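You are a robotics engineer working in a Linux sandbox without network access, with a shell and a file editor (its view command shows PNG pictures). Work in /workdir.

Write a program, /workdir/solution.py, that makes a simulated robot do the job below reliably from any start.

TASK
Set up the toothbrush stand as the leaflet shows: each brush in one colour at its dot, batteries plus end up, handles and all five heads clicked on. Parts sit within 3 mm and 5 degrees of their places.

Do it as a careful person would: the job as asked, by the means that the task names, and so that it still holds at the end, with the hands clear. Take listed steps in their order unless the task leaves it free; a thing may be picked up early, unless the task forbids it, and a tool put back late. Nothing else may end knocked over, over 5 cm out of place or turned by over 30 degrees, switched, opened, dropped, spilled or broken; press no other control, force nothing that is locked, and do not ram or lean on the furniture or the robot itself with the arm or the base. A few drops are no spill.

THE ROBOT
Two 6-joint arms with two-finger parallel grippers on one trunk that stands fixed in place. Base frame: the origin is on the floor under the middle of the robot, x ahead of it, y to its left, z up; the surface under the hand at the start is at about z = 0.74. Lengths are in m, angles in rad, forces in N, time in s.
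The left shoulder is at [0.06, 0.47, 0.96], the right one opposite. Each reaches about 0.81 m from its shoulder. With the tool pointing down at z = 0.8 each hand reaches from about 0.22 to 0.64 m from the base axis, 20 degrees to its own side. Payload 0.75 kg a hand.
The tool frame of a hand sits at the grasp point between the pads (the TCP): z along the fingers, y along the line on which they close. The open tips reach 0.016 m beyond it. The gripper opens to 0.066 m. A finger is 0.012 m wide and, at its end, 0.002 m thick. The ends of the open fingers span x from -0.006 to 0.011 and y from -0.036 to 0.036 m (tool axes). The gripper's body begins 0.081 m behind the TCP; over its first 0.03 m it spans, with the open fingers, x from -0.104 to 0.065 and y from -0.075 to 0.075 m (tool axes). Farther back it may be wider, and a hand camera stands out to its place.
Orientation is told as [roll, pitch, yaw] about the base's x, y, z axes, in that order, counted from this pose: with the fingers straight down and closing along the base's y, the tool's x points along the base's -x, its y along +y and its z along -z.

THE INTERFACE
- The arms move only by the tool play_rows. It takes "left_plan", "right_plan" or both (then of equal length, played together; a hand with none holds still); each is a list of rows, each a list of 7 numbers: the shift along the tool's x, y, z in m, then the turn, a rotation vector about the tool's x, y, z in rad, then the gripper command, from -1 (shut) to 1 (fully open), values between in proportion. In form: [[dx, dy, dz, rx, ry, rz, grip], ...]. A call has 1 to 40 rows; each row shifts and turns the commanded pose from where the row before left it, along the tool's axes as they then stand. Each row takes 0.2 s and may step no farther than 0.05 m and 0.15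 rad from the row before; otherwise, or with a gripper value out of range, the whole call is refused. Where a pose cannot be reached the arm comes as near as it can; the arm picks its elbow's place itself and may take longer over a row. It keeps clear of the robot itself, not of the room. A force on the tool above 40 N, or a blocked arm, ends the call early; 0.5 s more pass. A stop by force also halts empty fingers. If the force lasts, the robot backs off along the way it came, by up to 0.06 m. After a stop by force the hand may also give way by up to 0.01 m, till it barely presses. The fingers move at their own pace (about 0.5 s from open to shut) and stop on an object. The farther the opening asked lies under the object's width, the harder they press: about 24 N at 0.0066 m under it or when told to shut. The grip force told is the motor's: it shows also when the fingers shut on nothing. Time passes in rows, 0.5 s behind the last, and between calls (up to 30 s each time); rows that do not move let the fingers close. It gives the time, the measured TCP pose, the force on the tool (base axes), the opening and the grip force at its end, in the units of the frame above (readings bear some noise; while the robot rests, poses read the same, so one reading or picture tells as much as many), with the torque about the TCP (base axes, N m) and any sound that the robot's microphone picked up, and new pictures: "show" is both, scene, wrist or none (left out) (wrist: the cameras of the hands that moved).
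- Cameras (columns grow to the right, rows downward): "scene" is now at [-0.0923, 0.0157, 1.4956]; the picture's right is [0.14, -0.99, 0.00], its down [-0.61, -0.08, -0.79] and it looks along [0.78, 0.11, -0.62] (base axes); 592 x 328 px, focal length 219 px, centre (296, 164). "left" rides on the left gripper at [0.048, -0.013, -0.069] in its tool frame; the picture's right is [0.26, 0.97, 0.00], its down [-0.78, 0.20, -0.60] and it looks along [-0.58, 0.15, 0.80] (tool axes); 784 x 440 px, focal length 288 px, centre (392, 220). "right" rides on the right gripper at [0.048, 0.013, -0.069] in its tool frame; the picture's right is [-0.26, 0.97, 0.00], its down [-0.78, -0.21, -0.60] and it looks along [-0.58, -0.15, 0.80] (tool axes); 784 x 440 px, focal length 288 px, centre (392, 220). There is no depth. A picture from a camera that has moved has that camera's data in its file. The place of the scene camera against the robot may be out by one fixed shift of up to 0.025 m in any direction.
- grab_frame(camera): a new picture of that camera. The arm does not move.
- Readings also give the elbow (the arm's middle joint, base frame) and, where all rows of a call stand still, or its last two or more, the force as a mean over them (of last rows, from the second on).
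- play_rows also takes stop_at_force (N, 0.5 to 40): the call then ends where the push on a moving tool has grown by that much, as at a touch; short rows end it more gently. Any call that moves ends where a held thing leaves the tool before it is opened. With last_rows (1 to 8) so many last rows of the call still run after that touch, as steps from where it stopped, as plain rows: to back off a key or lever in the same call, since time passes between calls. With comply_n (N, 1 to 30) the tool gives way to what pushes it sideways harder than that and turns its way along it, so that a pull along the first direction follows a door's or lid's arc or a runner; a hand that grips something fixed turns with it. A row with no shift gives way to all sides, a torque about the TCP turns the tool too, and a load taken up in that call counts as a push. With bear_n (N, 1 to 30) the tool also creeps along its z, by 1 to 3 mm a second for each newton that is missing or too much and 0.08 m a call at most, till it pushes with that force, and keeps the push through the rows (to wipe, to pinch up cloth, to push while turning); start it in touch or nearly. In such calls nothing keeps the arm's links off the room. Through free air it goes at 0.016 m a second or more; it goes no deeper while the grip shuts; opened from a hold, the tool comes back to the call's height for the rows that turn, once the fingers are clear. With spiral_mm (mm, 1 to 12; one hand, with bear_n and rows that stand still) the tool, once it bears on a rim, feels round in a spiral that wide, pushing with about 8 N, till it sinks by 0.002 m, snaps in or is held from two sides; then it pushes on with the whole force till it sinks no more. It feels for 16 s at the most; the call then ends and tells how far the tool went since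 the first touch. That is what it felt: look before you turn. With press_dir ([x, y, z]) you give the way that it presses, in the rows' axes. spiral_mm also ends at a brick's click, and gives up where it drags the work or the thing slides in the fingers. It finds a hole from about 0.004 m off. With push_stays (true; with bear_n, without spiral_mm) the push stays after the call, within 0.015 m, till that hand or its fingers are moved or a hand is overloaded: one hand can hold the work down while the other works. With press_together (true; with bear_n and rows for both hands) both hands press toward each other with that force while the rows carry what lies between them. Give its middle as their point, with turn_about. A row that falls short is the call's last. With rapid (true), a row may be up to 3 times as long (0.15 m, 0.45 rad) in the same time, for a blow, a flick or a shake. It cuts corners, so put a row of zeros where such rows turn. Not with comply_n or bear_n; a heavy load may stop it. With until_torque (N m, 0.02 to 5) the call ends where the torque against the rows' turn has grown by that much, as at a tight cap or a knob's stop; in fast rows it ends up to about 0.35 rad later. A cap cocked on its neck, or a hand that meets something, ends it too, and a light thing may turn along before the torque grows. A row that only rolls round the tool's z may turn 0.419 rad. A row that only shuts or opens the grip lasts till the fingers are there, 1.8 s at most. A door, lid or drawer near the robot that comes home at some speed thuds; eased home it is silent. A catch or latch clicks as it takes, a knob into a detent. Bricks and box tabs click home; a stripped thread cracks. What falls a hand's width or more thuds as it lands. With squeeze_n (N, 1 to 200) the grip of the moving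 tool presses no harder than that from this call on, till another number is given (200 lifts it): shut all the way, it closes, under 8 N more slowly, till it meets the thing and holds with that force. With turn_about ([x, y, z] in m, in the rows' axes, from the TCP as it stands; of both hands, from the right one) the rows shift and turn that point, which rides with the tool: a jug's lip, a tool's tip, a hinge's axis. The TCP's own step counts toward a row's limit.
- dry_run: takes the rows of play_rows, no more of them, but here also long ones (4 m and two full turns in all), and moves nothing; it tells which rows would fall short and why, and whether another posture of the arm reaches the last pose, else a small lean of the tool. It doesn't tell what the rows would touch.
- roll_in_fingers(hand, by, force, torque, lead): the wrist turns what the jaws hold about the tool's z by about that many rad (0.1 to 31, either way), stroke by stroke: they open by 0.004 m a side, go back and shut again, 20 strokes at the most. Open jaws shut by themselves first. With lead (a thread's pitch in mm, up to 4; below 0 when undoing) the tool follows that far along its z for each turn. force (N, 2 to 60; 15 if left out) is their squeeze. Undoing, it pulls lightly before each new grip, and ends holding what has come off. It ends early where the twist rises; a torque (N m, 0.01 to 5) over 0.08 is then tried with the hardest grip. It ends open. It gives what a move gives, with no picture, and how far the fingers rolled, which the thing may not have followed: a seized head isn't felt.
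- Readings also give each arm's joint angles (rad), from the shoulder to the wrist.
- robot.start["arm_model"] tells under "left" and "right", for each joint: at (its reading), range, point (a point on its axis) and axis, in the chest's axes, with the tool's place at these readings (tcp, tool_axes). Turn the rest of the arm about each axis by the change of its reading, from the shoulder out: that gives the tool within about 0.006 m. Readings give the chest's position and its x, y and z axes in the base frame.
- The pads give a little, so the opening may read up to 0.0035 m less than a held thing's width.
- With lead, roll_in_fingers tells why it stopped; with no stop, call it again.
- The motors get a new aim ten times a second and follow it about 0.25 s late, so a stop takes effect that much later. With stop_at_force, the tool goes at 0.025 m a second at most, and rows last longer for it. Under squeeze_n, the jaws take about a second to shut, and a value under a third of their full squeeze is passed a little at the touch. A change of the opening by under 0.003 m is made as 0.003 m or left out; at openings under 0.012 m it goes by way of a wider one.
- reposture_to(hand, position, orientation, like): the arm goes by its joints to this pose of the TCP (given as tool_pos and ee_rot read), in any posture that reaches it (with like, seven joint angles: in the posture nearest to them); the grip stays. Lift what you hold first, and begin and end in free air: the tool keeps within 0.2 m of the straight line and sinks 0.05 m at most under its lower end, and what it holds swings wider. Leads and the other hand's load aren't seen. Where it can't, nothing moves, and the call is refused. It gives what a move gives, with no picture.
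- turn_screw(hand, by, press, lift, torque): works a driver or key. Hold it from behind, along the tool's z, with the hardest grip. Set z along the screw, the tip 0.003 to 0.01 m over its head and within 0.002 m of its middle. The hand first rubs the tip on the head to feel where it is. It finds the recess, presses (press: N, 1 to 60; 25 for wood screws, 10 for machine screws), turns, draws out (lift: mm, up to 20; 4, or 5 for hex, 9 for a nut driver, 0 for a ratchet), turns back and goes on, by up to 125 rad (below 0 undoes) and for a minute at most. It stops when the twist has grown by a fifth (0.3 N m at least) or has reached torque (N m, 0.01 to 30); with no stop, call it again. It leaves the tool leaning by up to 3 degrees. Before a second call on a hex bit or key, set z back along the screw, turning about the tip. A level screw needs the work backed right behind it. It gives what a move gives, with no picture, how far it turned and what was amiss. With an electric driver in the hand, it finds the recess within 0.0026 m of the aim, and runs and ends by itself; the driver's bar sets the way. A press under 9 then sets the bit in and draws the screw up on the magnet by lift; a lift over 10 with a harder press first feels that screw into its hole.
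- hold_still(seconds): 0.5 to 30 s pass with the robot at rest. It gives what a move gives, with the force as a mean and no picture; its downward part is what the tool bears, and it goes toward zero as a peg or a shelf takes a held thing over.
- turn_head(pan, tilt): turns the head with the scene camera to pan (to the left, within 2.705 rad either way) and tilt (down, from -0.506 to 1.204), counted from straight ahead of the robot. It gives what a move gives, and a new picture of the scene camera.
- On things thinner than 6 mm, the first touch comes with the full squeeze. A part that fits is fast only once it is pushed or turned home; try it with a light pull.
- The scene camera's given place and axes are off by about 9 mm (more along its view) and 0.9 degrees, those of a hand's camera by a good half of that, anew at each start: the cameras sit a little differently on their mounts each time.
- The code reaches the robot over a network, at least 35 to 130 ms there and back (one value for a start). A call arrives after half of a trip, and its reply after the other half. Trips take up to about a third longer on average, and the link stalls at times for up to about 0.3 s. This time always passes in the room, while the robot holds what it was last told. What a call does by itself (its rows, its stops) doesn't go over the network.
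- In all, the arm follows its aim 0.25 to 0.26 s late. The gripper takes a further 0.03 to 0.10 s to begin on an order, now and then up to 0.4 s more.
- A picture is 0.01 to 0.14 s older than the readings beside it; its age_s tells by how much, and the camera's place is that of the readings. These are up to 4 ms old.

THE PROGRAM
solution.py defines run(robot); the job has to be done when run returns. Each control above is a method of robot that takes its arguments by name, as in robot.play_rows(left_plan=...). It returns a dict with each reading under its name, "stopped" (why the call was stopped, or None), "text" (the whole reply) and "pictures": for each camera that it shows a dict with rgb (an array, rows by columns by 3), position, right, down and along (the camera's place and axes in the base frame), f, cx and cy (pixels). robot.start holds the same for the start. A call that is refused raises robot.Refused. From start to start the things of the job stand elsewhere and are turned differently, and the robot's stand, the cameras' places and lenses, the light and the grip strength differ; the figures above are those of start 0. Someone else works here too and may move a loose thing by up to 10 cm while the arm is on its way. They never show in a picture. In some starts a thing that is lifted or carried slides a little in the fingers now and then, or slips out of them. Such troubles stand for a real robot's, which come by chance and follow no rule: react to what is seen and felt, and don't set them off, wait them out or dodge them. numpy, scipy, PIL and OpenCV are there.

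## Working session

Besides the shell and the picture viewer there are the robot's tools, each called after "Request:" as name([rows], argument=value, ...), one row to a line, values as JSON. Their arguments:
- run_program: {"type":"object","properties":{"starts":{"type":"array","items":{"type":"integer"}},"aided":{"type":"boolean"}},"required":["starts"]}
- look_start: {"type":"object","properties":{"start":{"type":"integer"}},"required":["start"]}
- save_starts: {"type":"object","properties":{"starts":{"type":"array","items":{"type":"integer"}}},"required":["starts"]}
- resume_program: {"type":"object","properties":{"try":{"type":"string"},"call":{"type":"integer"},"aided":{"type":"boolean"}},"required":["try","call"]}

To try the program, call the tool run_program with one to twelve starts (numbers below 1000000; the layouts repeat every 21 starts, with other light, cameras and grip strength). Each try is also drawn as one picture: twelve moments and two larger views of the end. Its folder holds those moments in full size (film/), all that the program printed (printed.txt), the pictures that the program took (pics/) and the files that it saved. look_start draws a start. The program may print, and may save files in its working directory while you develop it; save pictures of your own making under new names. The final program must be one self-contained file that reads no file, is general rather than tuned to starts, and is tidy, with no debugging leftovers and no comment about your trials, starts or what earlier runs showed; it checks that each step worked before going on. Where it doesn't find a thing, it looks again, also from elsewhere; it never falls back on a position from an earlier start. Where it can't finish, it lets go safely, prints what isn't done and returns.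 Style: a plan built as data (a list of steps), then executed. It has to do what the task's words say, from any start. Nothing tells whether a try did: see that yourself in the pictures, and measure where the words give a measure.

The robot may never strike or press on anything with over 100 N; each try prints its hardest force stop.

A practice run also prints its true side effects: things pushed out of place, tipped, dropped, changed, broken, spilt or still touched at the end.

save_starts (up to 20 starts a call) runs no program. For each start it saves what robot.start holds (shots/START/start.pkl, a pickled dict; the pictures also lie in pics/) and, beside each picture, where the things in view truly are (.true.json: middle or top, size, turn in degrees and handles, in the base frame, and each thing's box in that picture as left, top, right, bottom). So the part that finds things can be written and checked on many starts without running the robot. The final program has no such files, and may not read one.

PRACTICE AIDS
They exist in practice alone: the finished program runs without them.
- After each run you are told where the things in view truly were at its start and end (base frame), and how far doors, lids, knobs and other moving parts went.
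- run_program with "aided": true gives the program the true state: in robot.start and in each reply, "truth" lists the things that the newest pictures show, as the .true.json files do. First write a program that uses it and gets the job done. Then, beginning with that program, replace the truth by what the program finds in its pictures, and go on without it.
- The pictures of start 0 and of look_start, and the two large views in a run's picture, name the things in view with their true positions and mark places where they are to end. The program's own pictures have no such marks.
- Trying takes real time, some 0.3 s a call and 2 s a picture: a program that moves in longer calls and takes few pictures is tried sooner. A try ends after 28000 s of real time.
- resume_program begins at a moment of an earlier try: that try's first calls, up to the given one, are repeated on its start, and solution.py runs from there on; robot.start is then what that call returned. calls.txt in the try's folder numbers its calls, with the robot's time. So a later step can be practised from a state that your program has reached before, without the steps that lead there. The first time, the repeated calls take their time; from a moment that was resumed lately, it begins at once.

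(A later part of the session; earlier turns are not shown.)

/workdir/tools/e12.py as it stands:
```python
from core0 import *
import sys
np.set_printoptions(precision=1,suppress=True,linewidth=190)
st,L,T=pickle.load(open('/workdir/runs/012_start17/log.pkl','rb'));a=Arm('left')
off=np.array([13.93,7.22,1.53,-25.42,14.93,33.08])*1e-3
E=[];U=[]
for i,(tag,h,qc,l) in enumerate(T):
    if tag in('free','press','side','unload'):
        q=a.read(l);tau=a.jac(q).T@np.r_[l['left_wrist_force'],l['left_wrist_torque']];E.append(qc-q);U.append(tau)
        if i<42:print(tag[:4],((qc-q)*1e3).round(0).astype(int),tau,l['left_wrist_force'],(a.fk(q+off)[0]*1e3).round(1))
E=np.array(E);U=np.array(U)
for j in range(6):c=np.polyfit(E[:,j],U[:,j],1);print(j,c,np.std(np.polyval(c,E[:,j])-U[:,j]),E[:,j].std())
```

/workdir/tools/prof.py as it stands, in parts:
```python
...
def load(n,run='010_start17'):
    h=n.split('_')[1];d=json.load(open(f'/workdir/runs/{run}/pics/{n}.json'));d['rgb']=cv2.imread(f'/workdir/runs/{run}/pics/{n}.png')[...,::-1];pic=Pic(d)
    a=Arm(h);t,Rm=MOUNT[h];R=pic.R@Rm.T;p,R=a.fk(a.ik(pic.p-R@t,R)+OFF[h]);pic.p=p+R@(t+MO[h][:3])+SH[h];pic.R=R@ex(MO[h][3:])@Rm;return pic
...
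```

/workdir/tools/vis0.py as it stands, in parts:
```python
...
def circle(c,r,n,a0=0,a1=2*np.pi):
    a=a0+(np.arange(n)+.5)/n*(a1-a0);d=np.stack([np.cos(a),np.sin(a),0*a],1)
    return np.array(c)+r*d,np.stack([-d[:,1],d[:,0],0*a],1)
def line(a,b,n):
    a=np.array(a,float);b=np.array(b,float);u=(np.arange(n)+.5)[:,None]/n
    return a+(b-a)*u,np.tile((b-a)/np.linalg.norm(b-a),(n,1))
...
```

```bash
cd /workdir/tools; python e12.py
```

```text
free [  4  -6 -12  -1  -4   1] [ 0.2  0.2  1.5  0.   1.1 -0. ] [-3.6, 3.3, 1.1] [414.4 192.2 839.3]
free [ 2 -1 -8 -1 -1  1] [ 0.1 -0.7 -0.5  0.1 -0.   0. ] [0.6, 0.0, 1.5] [416.9 191.4 762.9]
pres [ 2 -1 -9  1  2  1] [-0.1 -0.5 -0.1 -0.   0.1 -0. ] [-0.5, 0.0, 1.3] [416.5 191.3 756.5]
pres [  2   3 -10   1  -4  -1] [-0.2 -4.1 -1.5 -0.1  0.4 -0. ] [-1.4, 0.4, 9.9] [416.2 191.5 752.4]
pres [  2  17 -10   1 -15  -1] [-0.1 -7.3 -1.  -0.   1.8 -0. ] [-6.5, 4.9, 20.2] [416.5 191.3 752.4]
pres [  2  31 -11   1 -27  -1] [-0.  -9.1  1.4  0.   3.9  0. ] [-15.0, 11.9, 28.9] [416.5 191.3 752.4]
pres [ -3  44 -13   2 -40  -4] [ 0.1 -0.1  0.3  0.   0.3  0. ] [-0.7, 0.7, 0.8] [417.8 193.  752.4]
pres [ -1  58 -15   2 -47  -4] [ 0.4 -3.  -0.4  0.1  0.9 -0. ] [-2.1, 2.6, 8.5] [418.  191.6 752.4]
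pres [ -1  73 -17   2 -59  -4] [ 0.6 -6.8  0.4  0.2  2.6  0. ] [-8.2, 8.2, 20.7] [418.  191.6 752.4]
pres [ -3  85 -20   2 -68  -4] [ 0.8 -9.9  1.1  0.3  4.2  0. ] [-13.6, 12.9, 31.2] [418.6 192.4 751.5]
pres [ -3 102 -23   2 -84  -6] [ 0.4 -1.3 -0.3  0.2  0.2  0. ] [-0.1, 1.3, 3.3] [418.3 192.6 752.4]
side [  1 102 -24   9 -83  -8] [-0.3  0.   0.2 -0.2  0.1 -0.1] [-1.0, -0.3, 0.3] [421.5 196.8 752.4]
side [ -3 103 -26   8 -82  -9] [ 0.1  0.1  0.2  0.   0.1 -0. ] [-0.2, 0.3, 0.0] [427.2 204.6 752.4]
side [ -4 104 -28   8 -79 -12] [0.2 0.4 0.8 0.  0.4 0. ] [-1.3, 1.4, 0.0] [432.5 211.4 752.4]
side [ -3 102 -24   8 -83 -13] [-0.3 -0.1  0.  -0.1  0.1 -0. ] [-0.5, -0.6, 0.5] [422.7 198.4 752.4]
side [ -5 101 -20   6 -82 -12] [ 0.1 -0.6 -0.4  0.   0.  -0. ] [0.5, -0.1, 1.4] [414.4 185.7 752.9]
side [-12 101 -21   1 -82 -12] [ 1.1 -0.4 -0.1  0.4  0.1  0. ] [1.5, 1.8, 0.9] [412.  182.7 752.9]
side [ -2 102 -22   1 -83  -8] [ 0.3  0.2  0.7  0.1  0.4 -0. ] [-1.1, 1.7, 0.4] [403.5 173.3 752.9]
side [ -4 101 -20   2 -82  -7] [-0.   0.3  0.8  0.   0.4  0. ] [-1.7, 1.4, 0.3] [414.4 185.8 752.9]
side [ -3 102 -21   4 -82  -8] [ 0.1  0.2  0.4  0.1  0.2 -0. ] [-0.8, 1.0, 0.0] [419.  191.6 752.9]
side [ -3 108 -29   4 -78  -9] [-0.2  0.1  1.2  0.   0.7  0.1] [-3.4, 2.4, 1.3] [424.6 187.4 754.7]
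side [ -4 102 -23   4 -78 -11] [ 0.   0.   1.2 -0.   0.7 -0. ] [-3.3, 2.6, 1.5] [431.6 181.9 753.7]
side [ -4 100 -22   4 -77 -11] [-0.2  0.4  1.6 -0.   0.9  0. ] [-4.1, 2.8, 1.0] [438.3 176.7 753.9]
side [ -3  90  -1   4 -80 -11] [ 0.1 -2.8 -3.9  0.1 -1.7  0. ] [7.0, -5.3, 2.4] [430.1 183.1 752.7]
side [ -3  96  -7   6 -79 -10] [-0.2 -2.3 -3.6  0.  -1.6  0. ] [6.4, -5.4, 1.4] [416.5 193.3 752.6]
side [ -2  98  -6   6 -82 -10] [-0.2 -2.4 -3.6  0.  -1.5  0. ] [6.0, -5.1, 2.0] [410.3 198.1 752.9]
side [ -2  97  -2   6 -82  -9] [-0.1 -2.  -3.3 -0.  -1.5  0. ] [5.9, -4.9, 1.1] [405.2 202.1 752.7]
side [ -3 112 -31   6 -78 -10] [-0.3  0.6  1.8 -0.1  0.9 -0. ] [-4.4, 2.5, 0.8] [411.5 197.1 754.6]
side [ -3 109 -26   6 -80 -10] [0.5 0.5 1.7 0.2 1.  0. ] [-3.3, 4.1, 1.1] [418.7 191.5 754.9]
unlo [ -3  94 -23   4 -79 -10] [-0.3  0.4  0.4 -0.1  0.1  0. ] [-1.0, 0.1, -0.8] [417.2 193.1 754.9]
unlo [ -3  80 -18   4 -82 -10] [ 0.2  1.   0.1  0.1 -0.3  0. ] [1.2, -0.2, -2.8] [415.6 194.3 755.4]
unlo [ -3  74 -16   4 -85 -10] [-0.1  1.3  0.7 -0.  -0.  -0. ] [-0.5, 0.0, -2.9] [414.6 195.  759.5]
unlo [ -3  75 -13   4 -84 -11] [-0.1  0.8 -0.   0.  -0.4  0. ] [1.0, -0.9, -2.6] [415.6 194.3 766.5]
unlo [ -3  74 -11   6 -85 -11] [-0.1  0.9 -0.2  0.  -0.5  0. ] [1.5, -1.3, -3.0] [415.  194.4 772. ]
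unlo [ -3  73 -10   6 -85 -11] [ 0.1  0.8 -0.2  0.1 -0.5  0. ] [1.6, -1.0, -2.8] [415.  194.3 777.9]
unlo [ -3  71  -8   6 -89 -11] [ 0.1  1.3  0.5  0.1 -0.2  0. ] [0.5, 0.0, -3.1] [414.6 194.6 783.8]
unlo [ -5  70  -5   6 -89 -13] [-0.2  1.   0.1 -0.  -0.3  0. ] [0.7, -1.1, -2.9] [415.3 195.2 789.7]
unlo [ -5  69  -4   6 -91 -13] [ 0.2  1.   0.2  0.1 -0.2 -0. ] [0.9, -0.1, -2.6] [415.1 195.3 795.7]
free [  -5   53   29    1 -105   -4] [-0.2  1.5  0.8 -0.1 -0.2 -0. ] [0.1, -0.6, -3.7] [415.7 195.8 893. ]
free [  -5   82   26   60 -102  -74] [ 0.2  0.4  1.  -0.1  0.6 -0. ] [-2.2, 1.7, -0.2] [526.6 212.8 888.8]
free [ -5  99   2  81 -83 -95] [ 0.1 -0.4 -0.2  0.   0.1 -0. ] [0.1, 0.1, 0.9] [530.9 210.8 811.7]
0 [-51.7  -0.1] 0.27662720811638564 0.005506510959702879
1 [11.9 -1.8] 2.1553094382364186 0.02843290094554311
2 [-30.3  -0.7] 1.3918095239060453 0.01340492712516373
3 [-0.1  0. ] 0.14037706627807187 0.0413281862459275
4 [11.6  0.9] 0.9535614007298028 0.021228480176021736
5 [0. 0.] 0.025680880329029335 0.04536746767340118
```

```bash
cd /workdir/tools; cat > col0.py <<'E'
from core0 import *
import json
np.set_printoptions(precision=2,suppress=True,linewidth=190)
ims=[]
for s in range(20):
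    st=pickle.load(open(f'/workdir/shots/{s}/start.pkl','rb'))
    for c in('left','right'):
        im=st['pictures'][c]['rgb'][::-1,::-1];ims.append(cv2.resize(im,(274,154),interpolation=cv2.INTER_AREA))
cv2.imwrite('/workdir/view/a.png',np.vstack([np.hstack(ims[i:i+5]) for i in range(0,40,5)])[...,::-1])
seen={}
for s in range(20):
    for c in('left','right','scene'):
        for t in json.load(open(f'/workdir/shots/{s}/pics/000_{c}.true.json'))['things']:seen.setdefault(t['name'],set()).add((tuple(t['size']),tuple(t['foot_top_z'])))
for k,v in seen.items():print(k,v)
E
python col0.py
```

```text
toothbrush stand {((0.38, 0.085, 0.039), (0.74, 0.779))}
blue battery case {((0.026, 0.026, 0.044), (0.74, 0.784))}
battery {((0.014, 0.014, 0.05), (0.74, 0.79))}
blue marker ring {((0.022, 0.022, 0.008), (0.76, 0.768))}
pink battery case {((0.026, 0.026, 0.044), (0.737, 0.77)), ((0.026, 0.026, 0.044), (0.74, 0.784))}
pink marker ring {((0.022, 0.022, 0.008), (0.76, 0.768))}
green battery case {((0.026, 0.026, 0.044), (0.74, 0.784))}
green marker ring {((0.022, 0.022, 0.008), (0.76, 0.768))}
dust hood {((0.04, 0.066, 0.085), (0.74, 0.825))}
rinsing cup {((0.058, 0.057, 0.082), (0.74, 0.822))}
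toothpaste tube {((0.042, 0.028, 0.122), (0.74, 0.862))}
blue brush handle {((0.026, 0.026, 0.108), (0.746, 0.854))}
pink brush handle {((0.026, 0.026, 0.108), (0.746, 0.854))}
green brush handle {((0.026, 0.026, 0.108), (0.746, 0.854))}
brush head {((0.015, 0.018, 0.072), (0.752, 0.824))}
```

View /workdir/view/a.png

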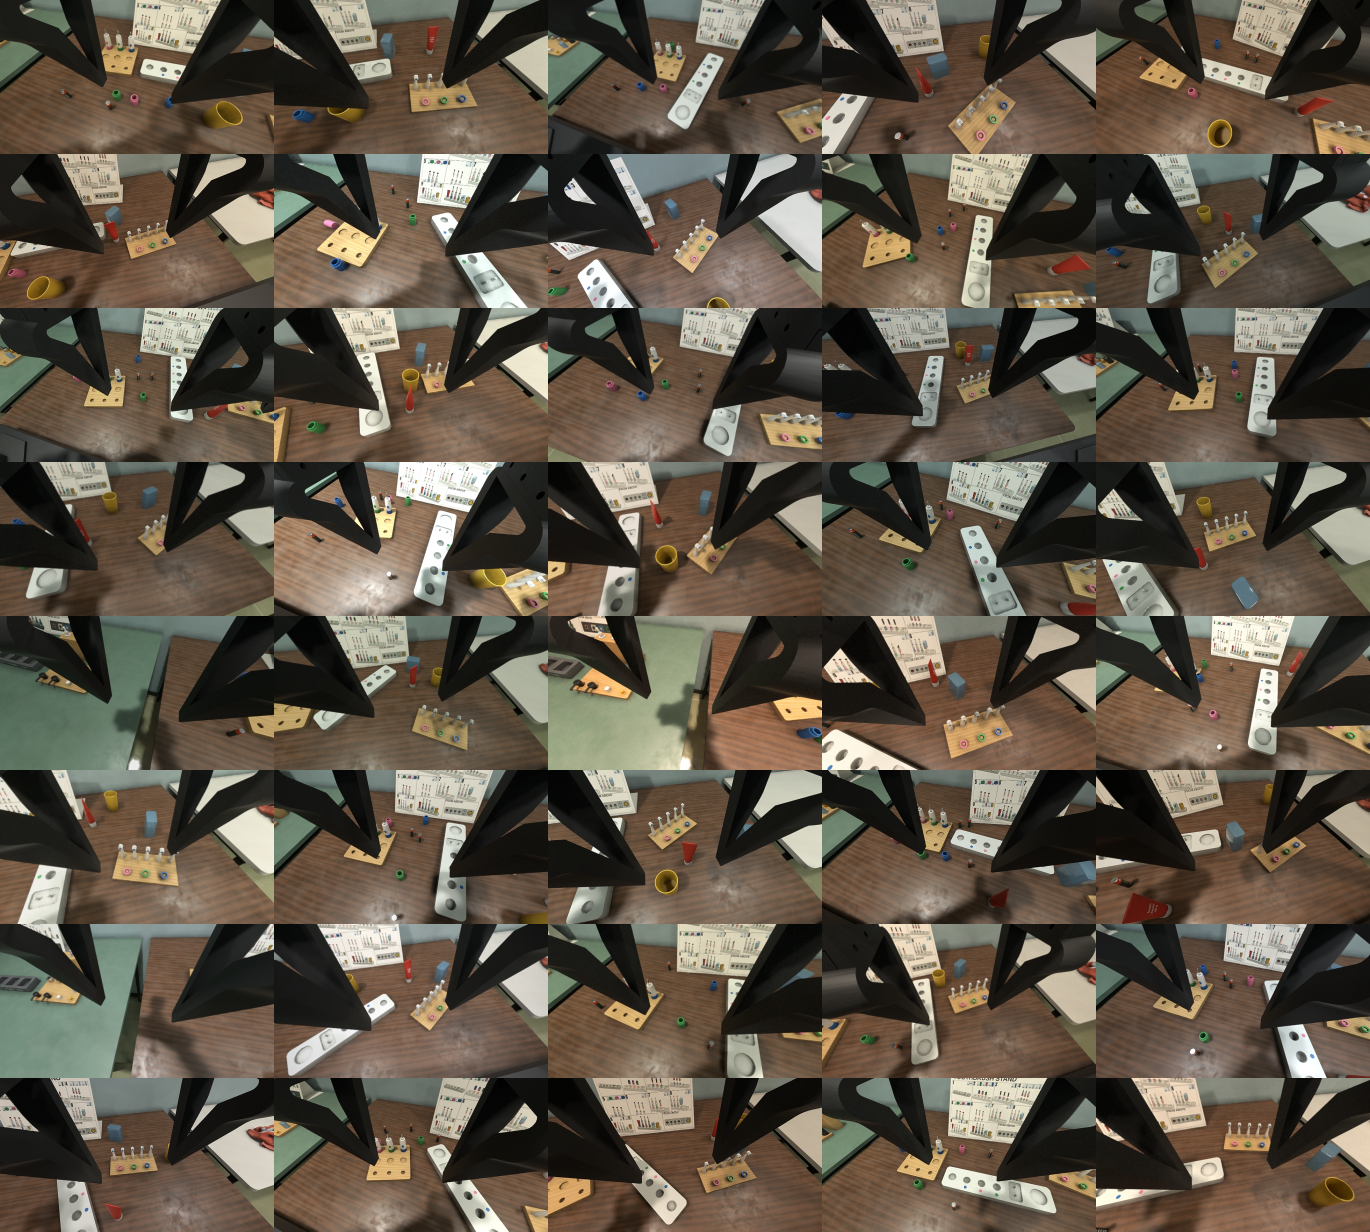

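```bash
cd /workdir/tools; cat > col1.py <<'E'
from core0 import *
import json
np.set_printoptions(precision=2,suppress=True,linewidth=190)
N=700;plot=np.zeros((N,N,3));cnt=np.zeros((N,N));plot2=np.zeros((N,N,3));cnt2=np.zeros((N,N));W=[]
for s in range(20):
    st=pickle.load(open(f'/workdir/shots/{s}/start.pkl','rb'))
    for c in('left','right'):
        im=cv2.GaussianBlur(st['pictures'][c]['rgb'].astype('f4'),(0,0),.8);px=im.reshape(-1,3)
        ok=(px.max(1)<245)&(px.min(1)>.72*px.max(1))&(px.min(1)>110)
        T=json.load(open(f'/workdir/shots/{s}/pics/000_{c}.true.json'))['things'];m=np.zeros(im.shape[:2],bool);ms=m.copy()
        for t in T:
            if 'box' in t:
                x0,y0,x1,y1=t['box'];(ms if 'stand' in t['name'] else m)[max(y0-3,0):y1+3,max(x0-3,0):x1+3]=1
        ok&=ms.ravel()
        if ok.sum()<300:continue
        w=np.median(px[ok]/px[ok].mean(1,keepdims=True),0);im=im/w;low=im[:150].reshape(-1,3);tb=np.median(low,0);W.append(np.r_[w,tb/tb.mean(),tb.mean(),np.median(px[ok].mean(1))])
        gr=np.abs(cv2.Laplacian(im,-1)).max(2)+np.abs(cv2.Sobel(im,-1,1,0)).max(2)/8+np.abs(cv2.Sobel(im,-1,0,1)).max(2)/8
        for mm,P,C in((m&(gr<14),plot,cnt),(~m&(gr<14),plot2,cnt2)):
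            p=im[mm];p=p[p.max(1)>35];S=p.sum(1)+15
            a=(p[:,0]-(p[:,1]+p[:,2])/2)/S;b=(p[:,1]-p[:,2])*.866/S
            i=np.clip((350-b*600).astype(int),0,N-1);j=np.clip((280+a*600).astype(int),0,N-1);np.add.at(P,(i,j),p);np.add.at(C,(i,j),1)
W=np.array(W);print(W.mean(0),W.std(0),W.min(0),W.max(0),sep='\n')
out=[]
for P,C in((plot,cnt),(plot2,cnt2)):
    P=cv2.blur(P,(3,3));C=cv2.blur(C,(3,3));I=np.where(C[...,None]>.15,P/np.maximum(C,1e-6)[...,None]*1.3,255).clip(0,255).astype('u1').copy()
    for r in range(1,7):cv2.circle(I,(280,350),60*r,(150,150,150),1)
    for a in range(0,360,30):cv2.line(I,(280,350),(int(280+500*np.cos(np.radians(a))),int(350-500*np.sin(np.radians(a)))),(150,150,150),1)
    out.append(I)
cv2.imwrite('/workdir/view/a.png',np.hstack(out)[...,::-1])
E
python col1.py
```

```text
[  1.01   1.03   0.96   1.21   0.96   0.83  90.54 192.4 ]
[ 0.03  0.01  0.03  0.02  0.01  0.02 13.14 19.95]
[  0.96   1.     0.91   1.17   0.95   0.79  66.46 151.91]
[  1.08   1.04   1.02   1.25   0.97   0.86 140.12 227.43]
```

View /workdir/view/a.png

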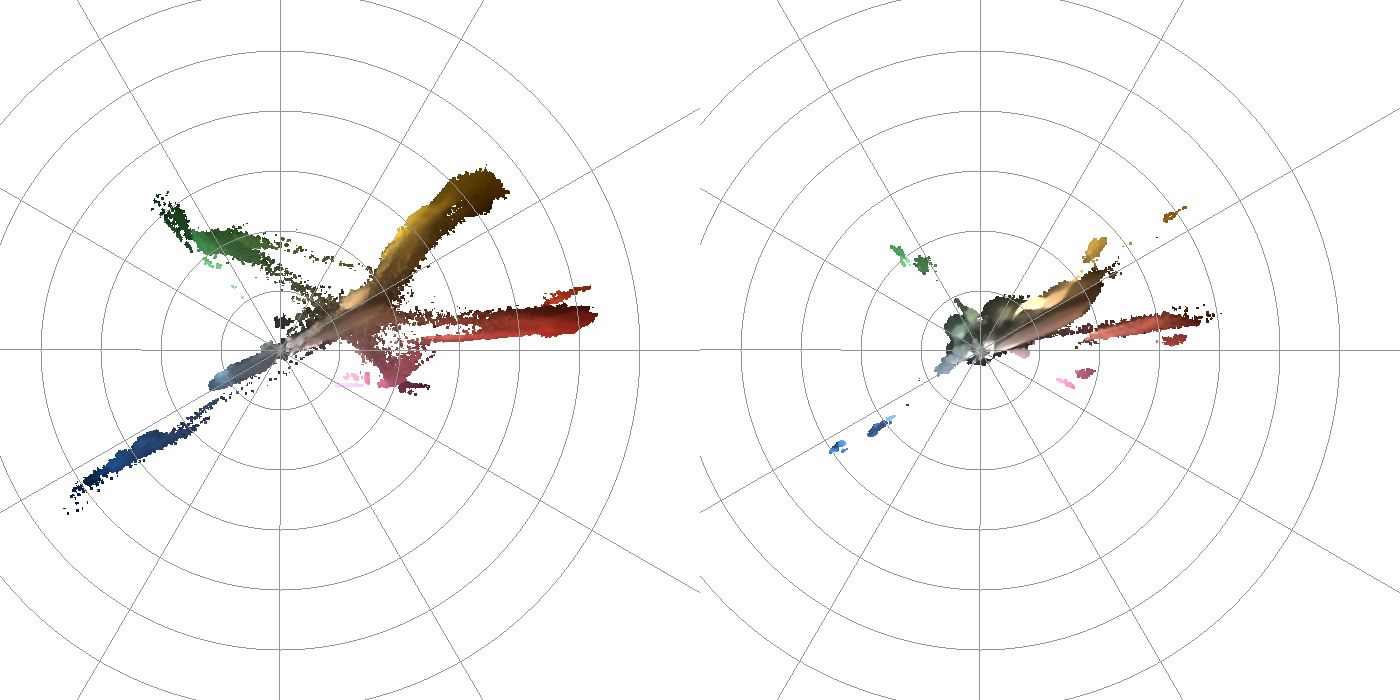

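```bash
cd /workdir; grep -rhoE ".{0,3}board[^;]{0,120}" runs/*/*.txt runs/*/*.json 2>/dev/null | sort | uniq | head -5; ls runs/010_start17; cat tools/prof.py | head -30; cat runs/010_start17/pics/040_left.json | head -c 700
```

```text
calls.txt
film
film.png
pics
printed.txt
solution.py
from vis0 import *
import json
OFF={'left':np.array([13.93,7.22,1.53,-25.42,14.93,33.08])*1e-3,'right':np.array([30.83,-3.47,-2.36,-75.26,-20.06,29.41])*1e-3}
MO={'left':np.array([-2.41,-5.92,4.3,7.03,-4.31,1.94])*1e-3,'right':np.array([-0.03,-0.71,1.73,-1.4,-1.3,1.19])*1e-3}
SH={'left':np.array([2.08,-.99,2.4])*1e-3,'right':np.array([-.14,0,-4.87])*1e-3}
def load(n,run='010_start17'):
    h=n.split('_')[1];d=json.load(open(f'/workdir/runs/{run}/pics/{n}.json'));d['rgb']=cv2.imread(f'/workdir/runs/{run}/pics/{n}.png')[...,::-1];pic=Pic(d)
    a=Arm(h);t,Rm=MOUNT[h];R=pic.R@Rm.T;p,R=a.fk(a.ik(pic.p-R@t,R)+OFF[h]);pic.p=p+R@(t+MO[h][:3])+SH[h];pic.R=R@ex(MO[h][3:])@Rm;return pic
def rect(n,c,z0,z1,hw,s=.00015):
    pic=load(n);c=np.r_[c,0];d=c-pic.p;d[2]=0;d/=np.linalg.norm(d);e=np.array([d[1],-d[0],0])
    x,z=np.meshgrid(np.arange(-hw,hw,s),np.arange(z1,z0,-s));X=c+x[...,None]*e+z[...,None]*[0,0,1]
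    u=pic.proj((X.reshape(-1,3)-pic.p)@pic.R).reshape(*x.shape,2).astype('f4')
    im=cv2.remap(np.clip(pic.rgb[...,::-1]*1.4,0,255).astype('u1'),u[...,0],u[...,1],cv2.INTER_CUBIC)
    for v in range(int(np.ceil(z0*200))*5,int(z1*1000),5):
        y=int((z1-v/1e3)/s);cv2.line(im,(0,y),(20,y),(0,255,255))
        if v%10==0:cv2.putText(im,str(v-740),(22,y+4),0,.4,(0,255,255))
        for w in range(-40,41,5):cv2.circle(im,(int((w/1e3+hw)/s),y),1,(255,255,0) if w else (0,0,255),-1)
    cv2.putText(im,'h%.0f d%.0f'%((pic.p[2]-.74)*1e3,np.linalg.norm((c-pic.p)[:2])*1e3),(60,12),0,.45,(255,255,255));return im
if __name__=='__main__':
    ims=[rect('006_left',(.367,.314),.725,.865,.021),rect('016_left',(.322,.322),.725,.865,.016),rect('026_left',(.565,.453),.725,.865,.021),rect('047_right',(.507,-.17),.725,.865,.02),rect('047_right',(.561,-.178),.725,.865,.018),rect('066_right',(.551,-.257),.725,.865,.02)]
    cv2.imwrite('/workdir/view/a.png',np.hstack(ims))
    ims=[rect('072_right',(.523,-.351),.725,.87,.04,.0002),rect('083_right',(.352,-.079),.725,.87,.025,.0002),rect('088_right',(.352,-.079),.725,.87,.03,.0002),rect('099_right',(.723,-.123),.725,.87,.045,.0002)]
    cv2.imwrite('/workdir/view/b.png',np.hstack(ims))
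{"position": [0.4613, 0.4447, 0.9925], "right": [-0.2502, 0.9662, 0.0627], "down": [0.7614, 0.1564, 0.6291], "along": [0.5981, 0.2051, -0.7747], "f": 287.8, "cx": 392.0, "cy": 220.0, "age_s": 0.029}
```

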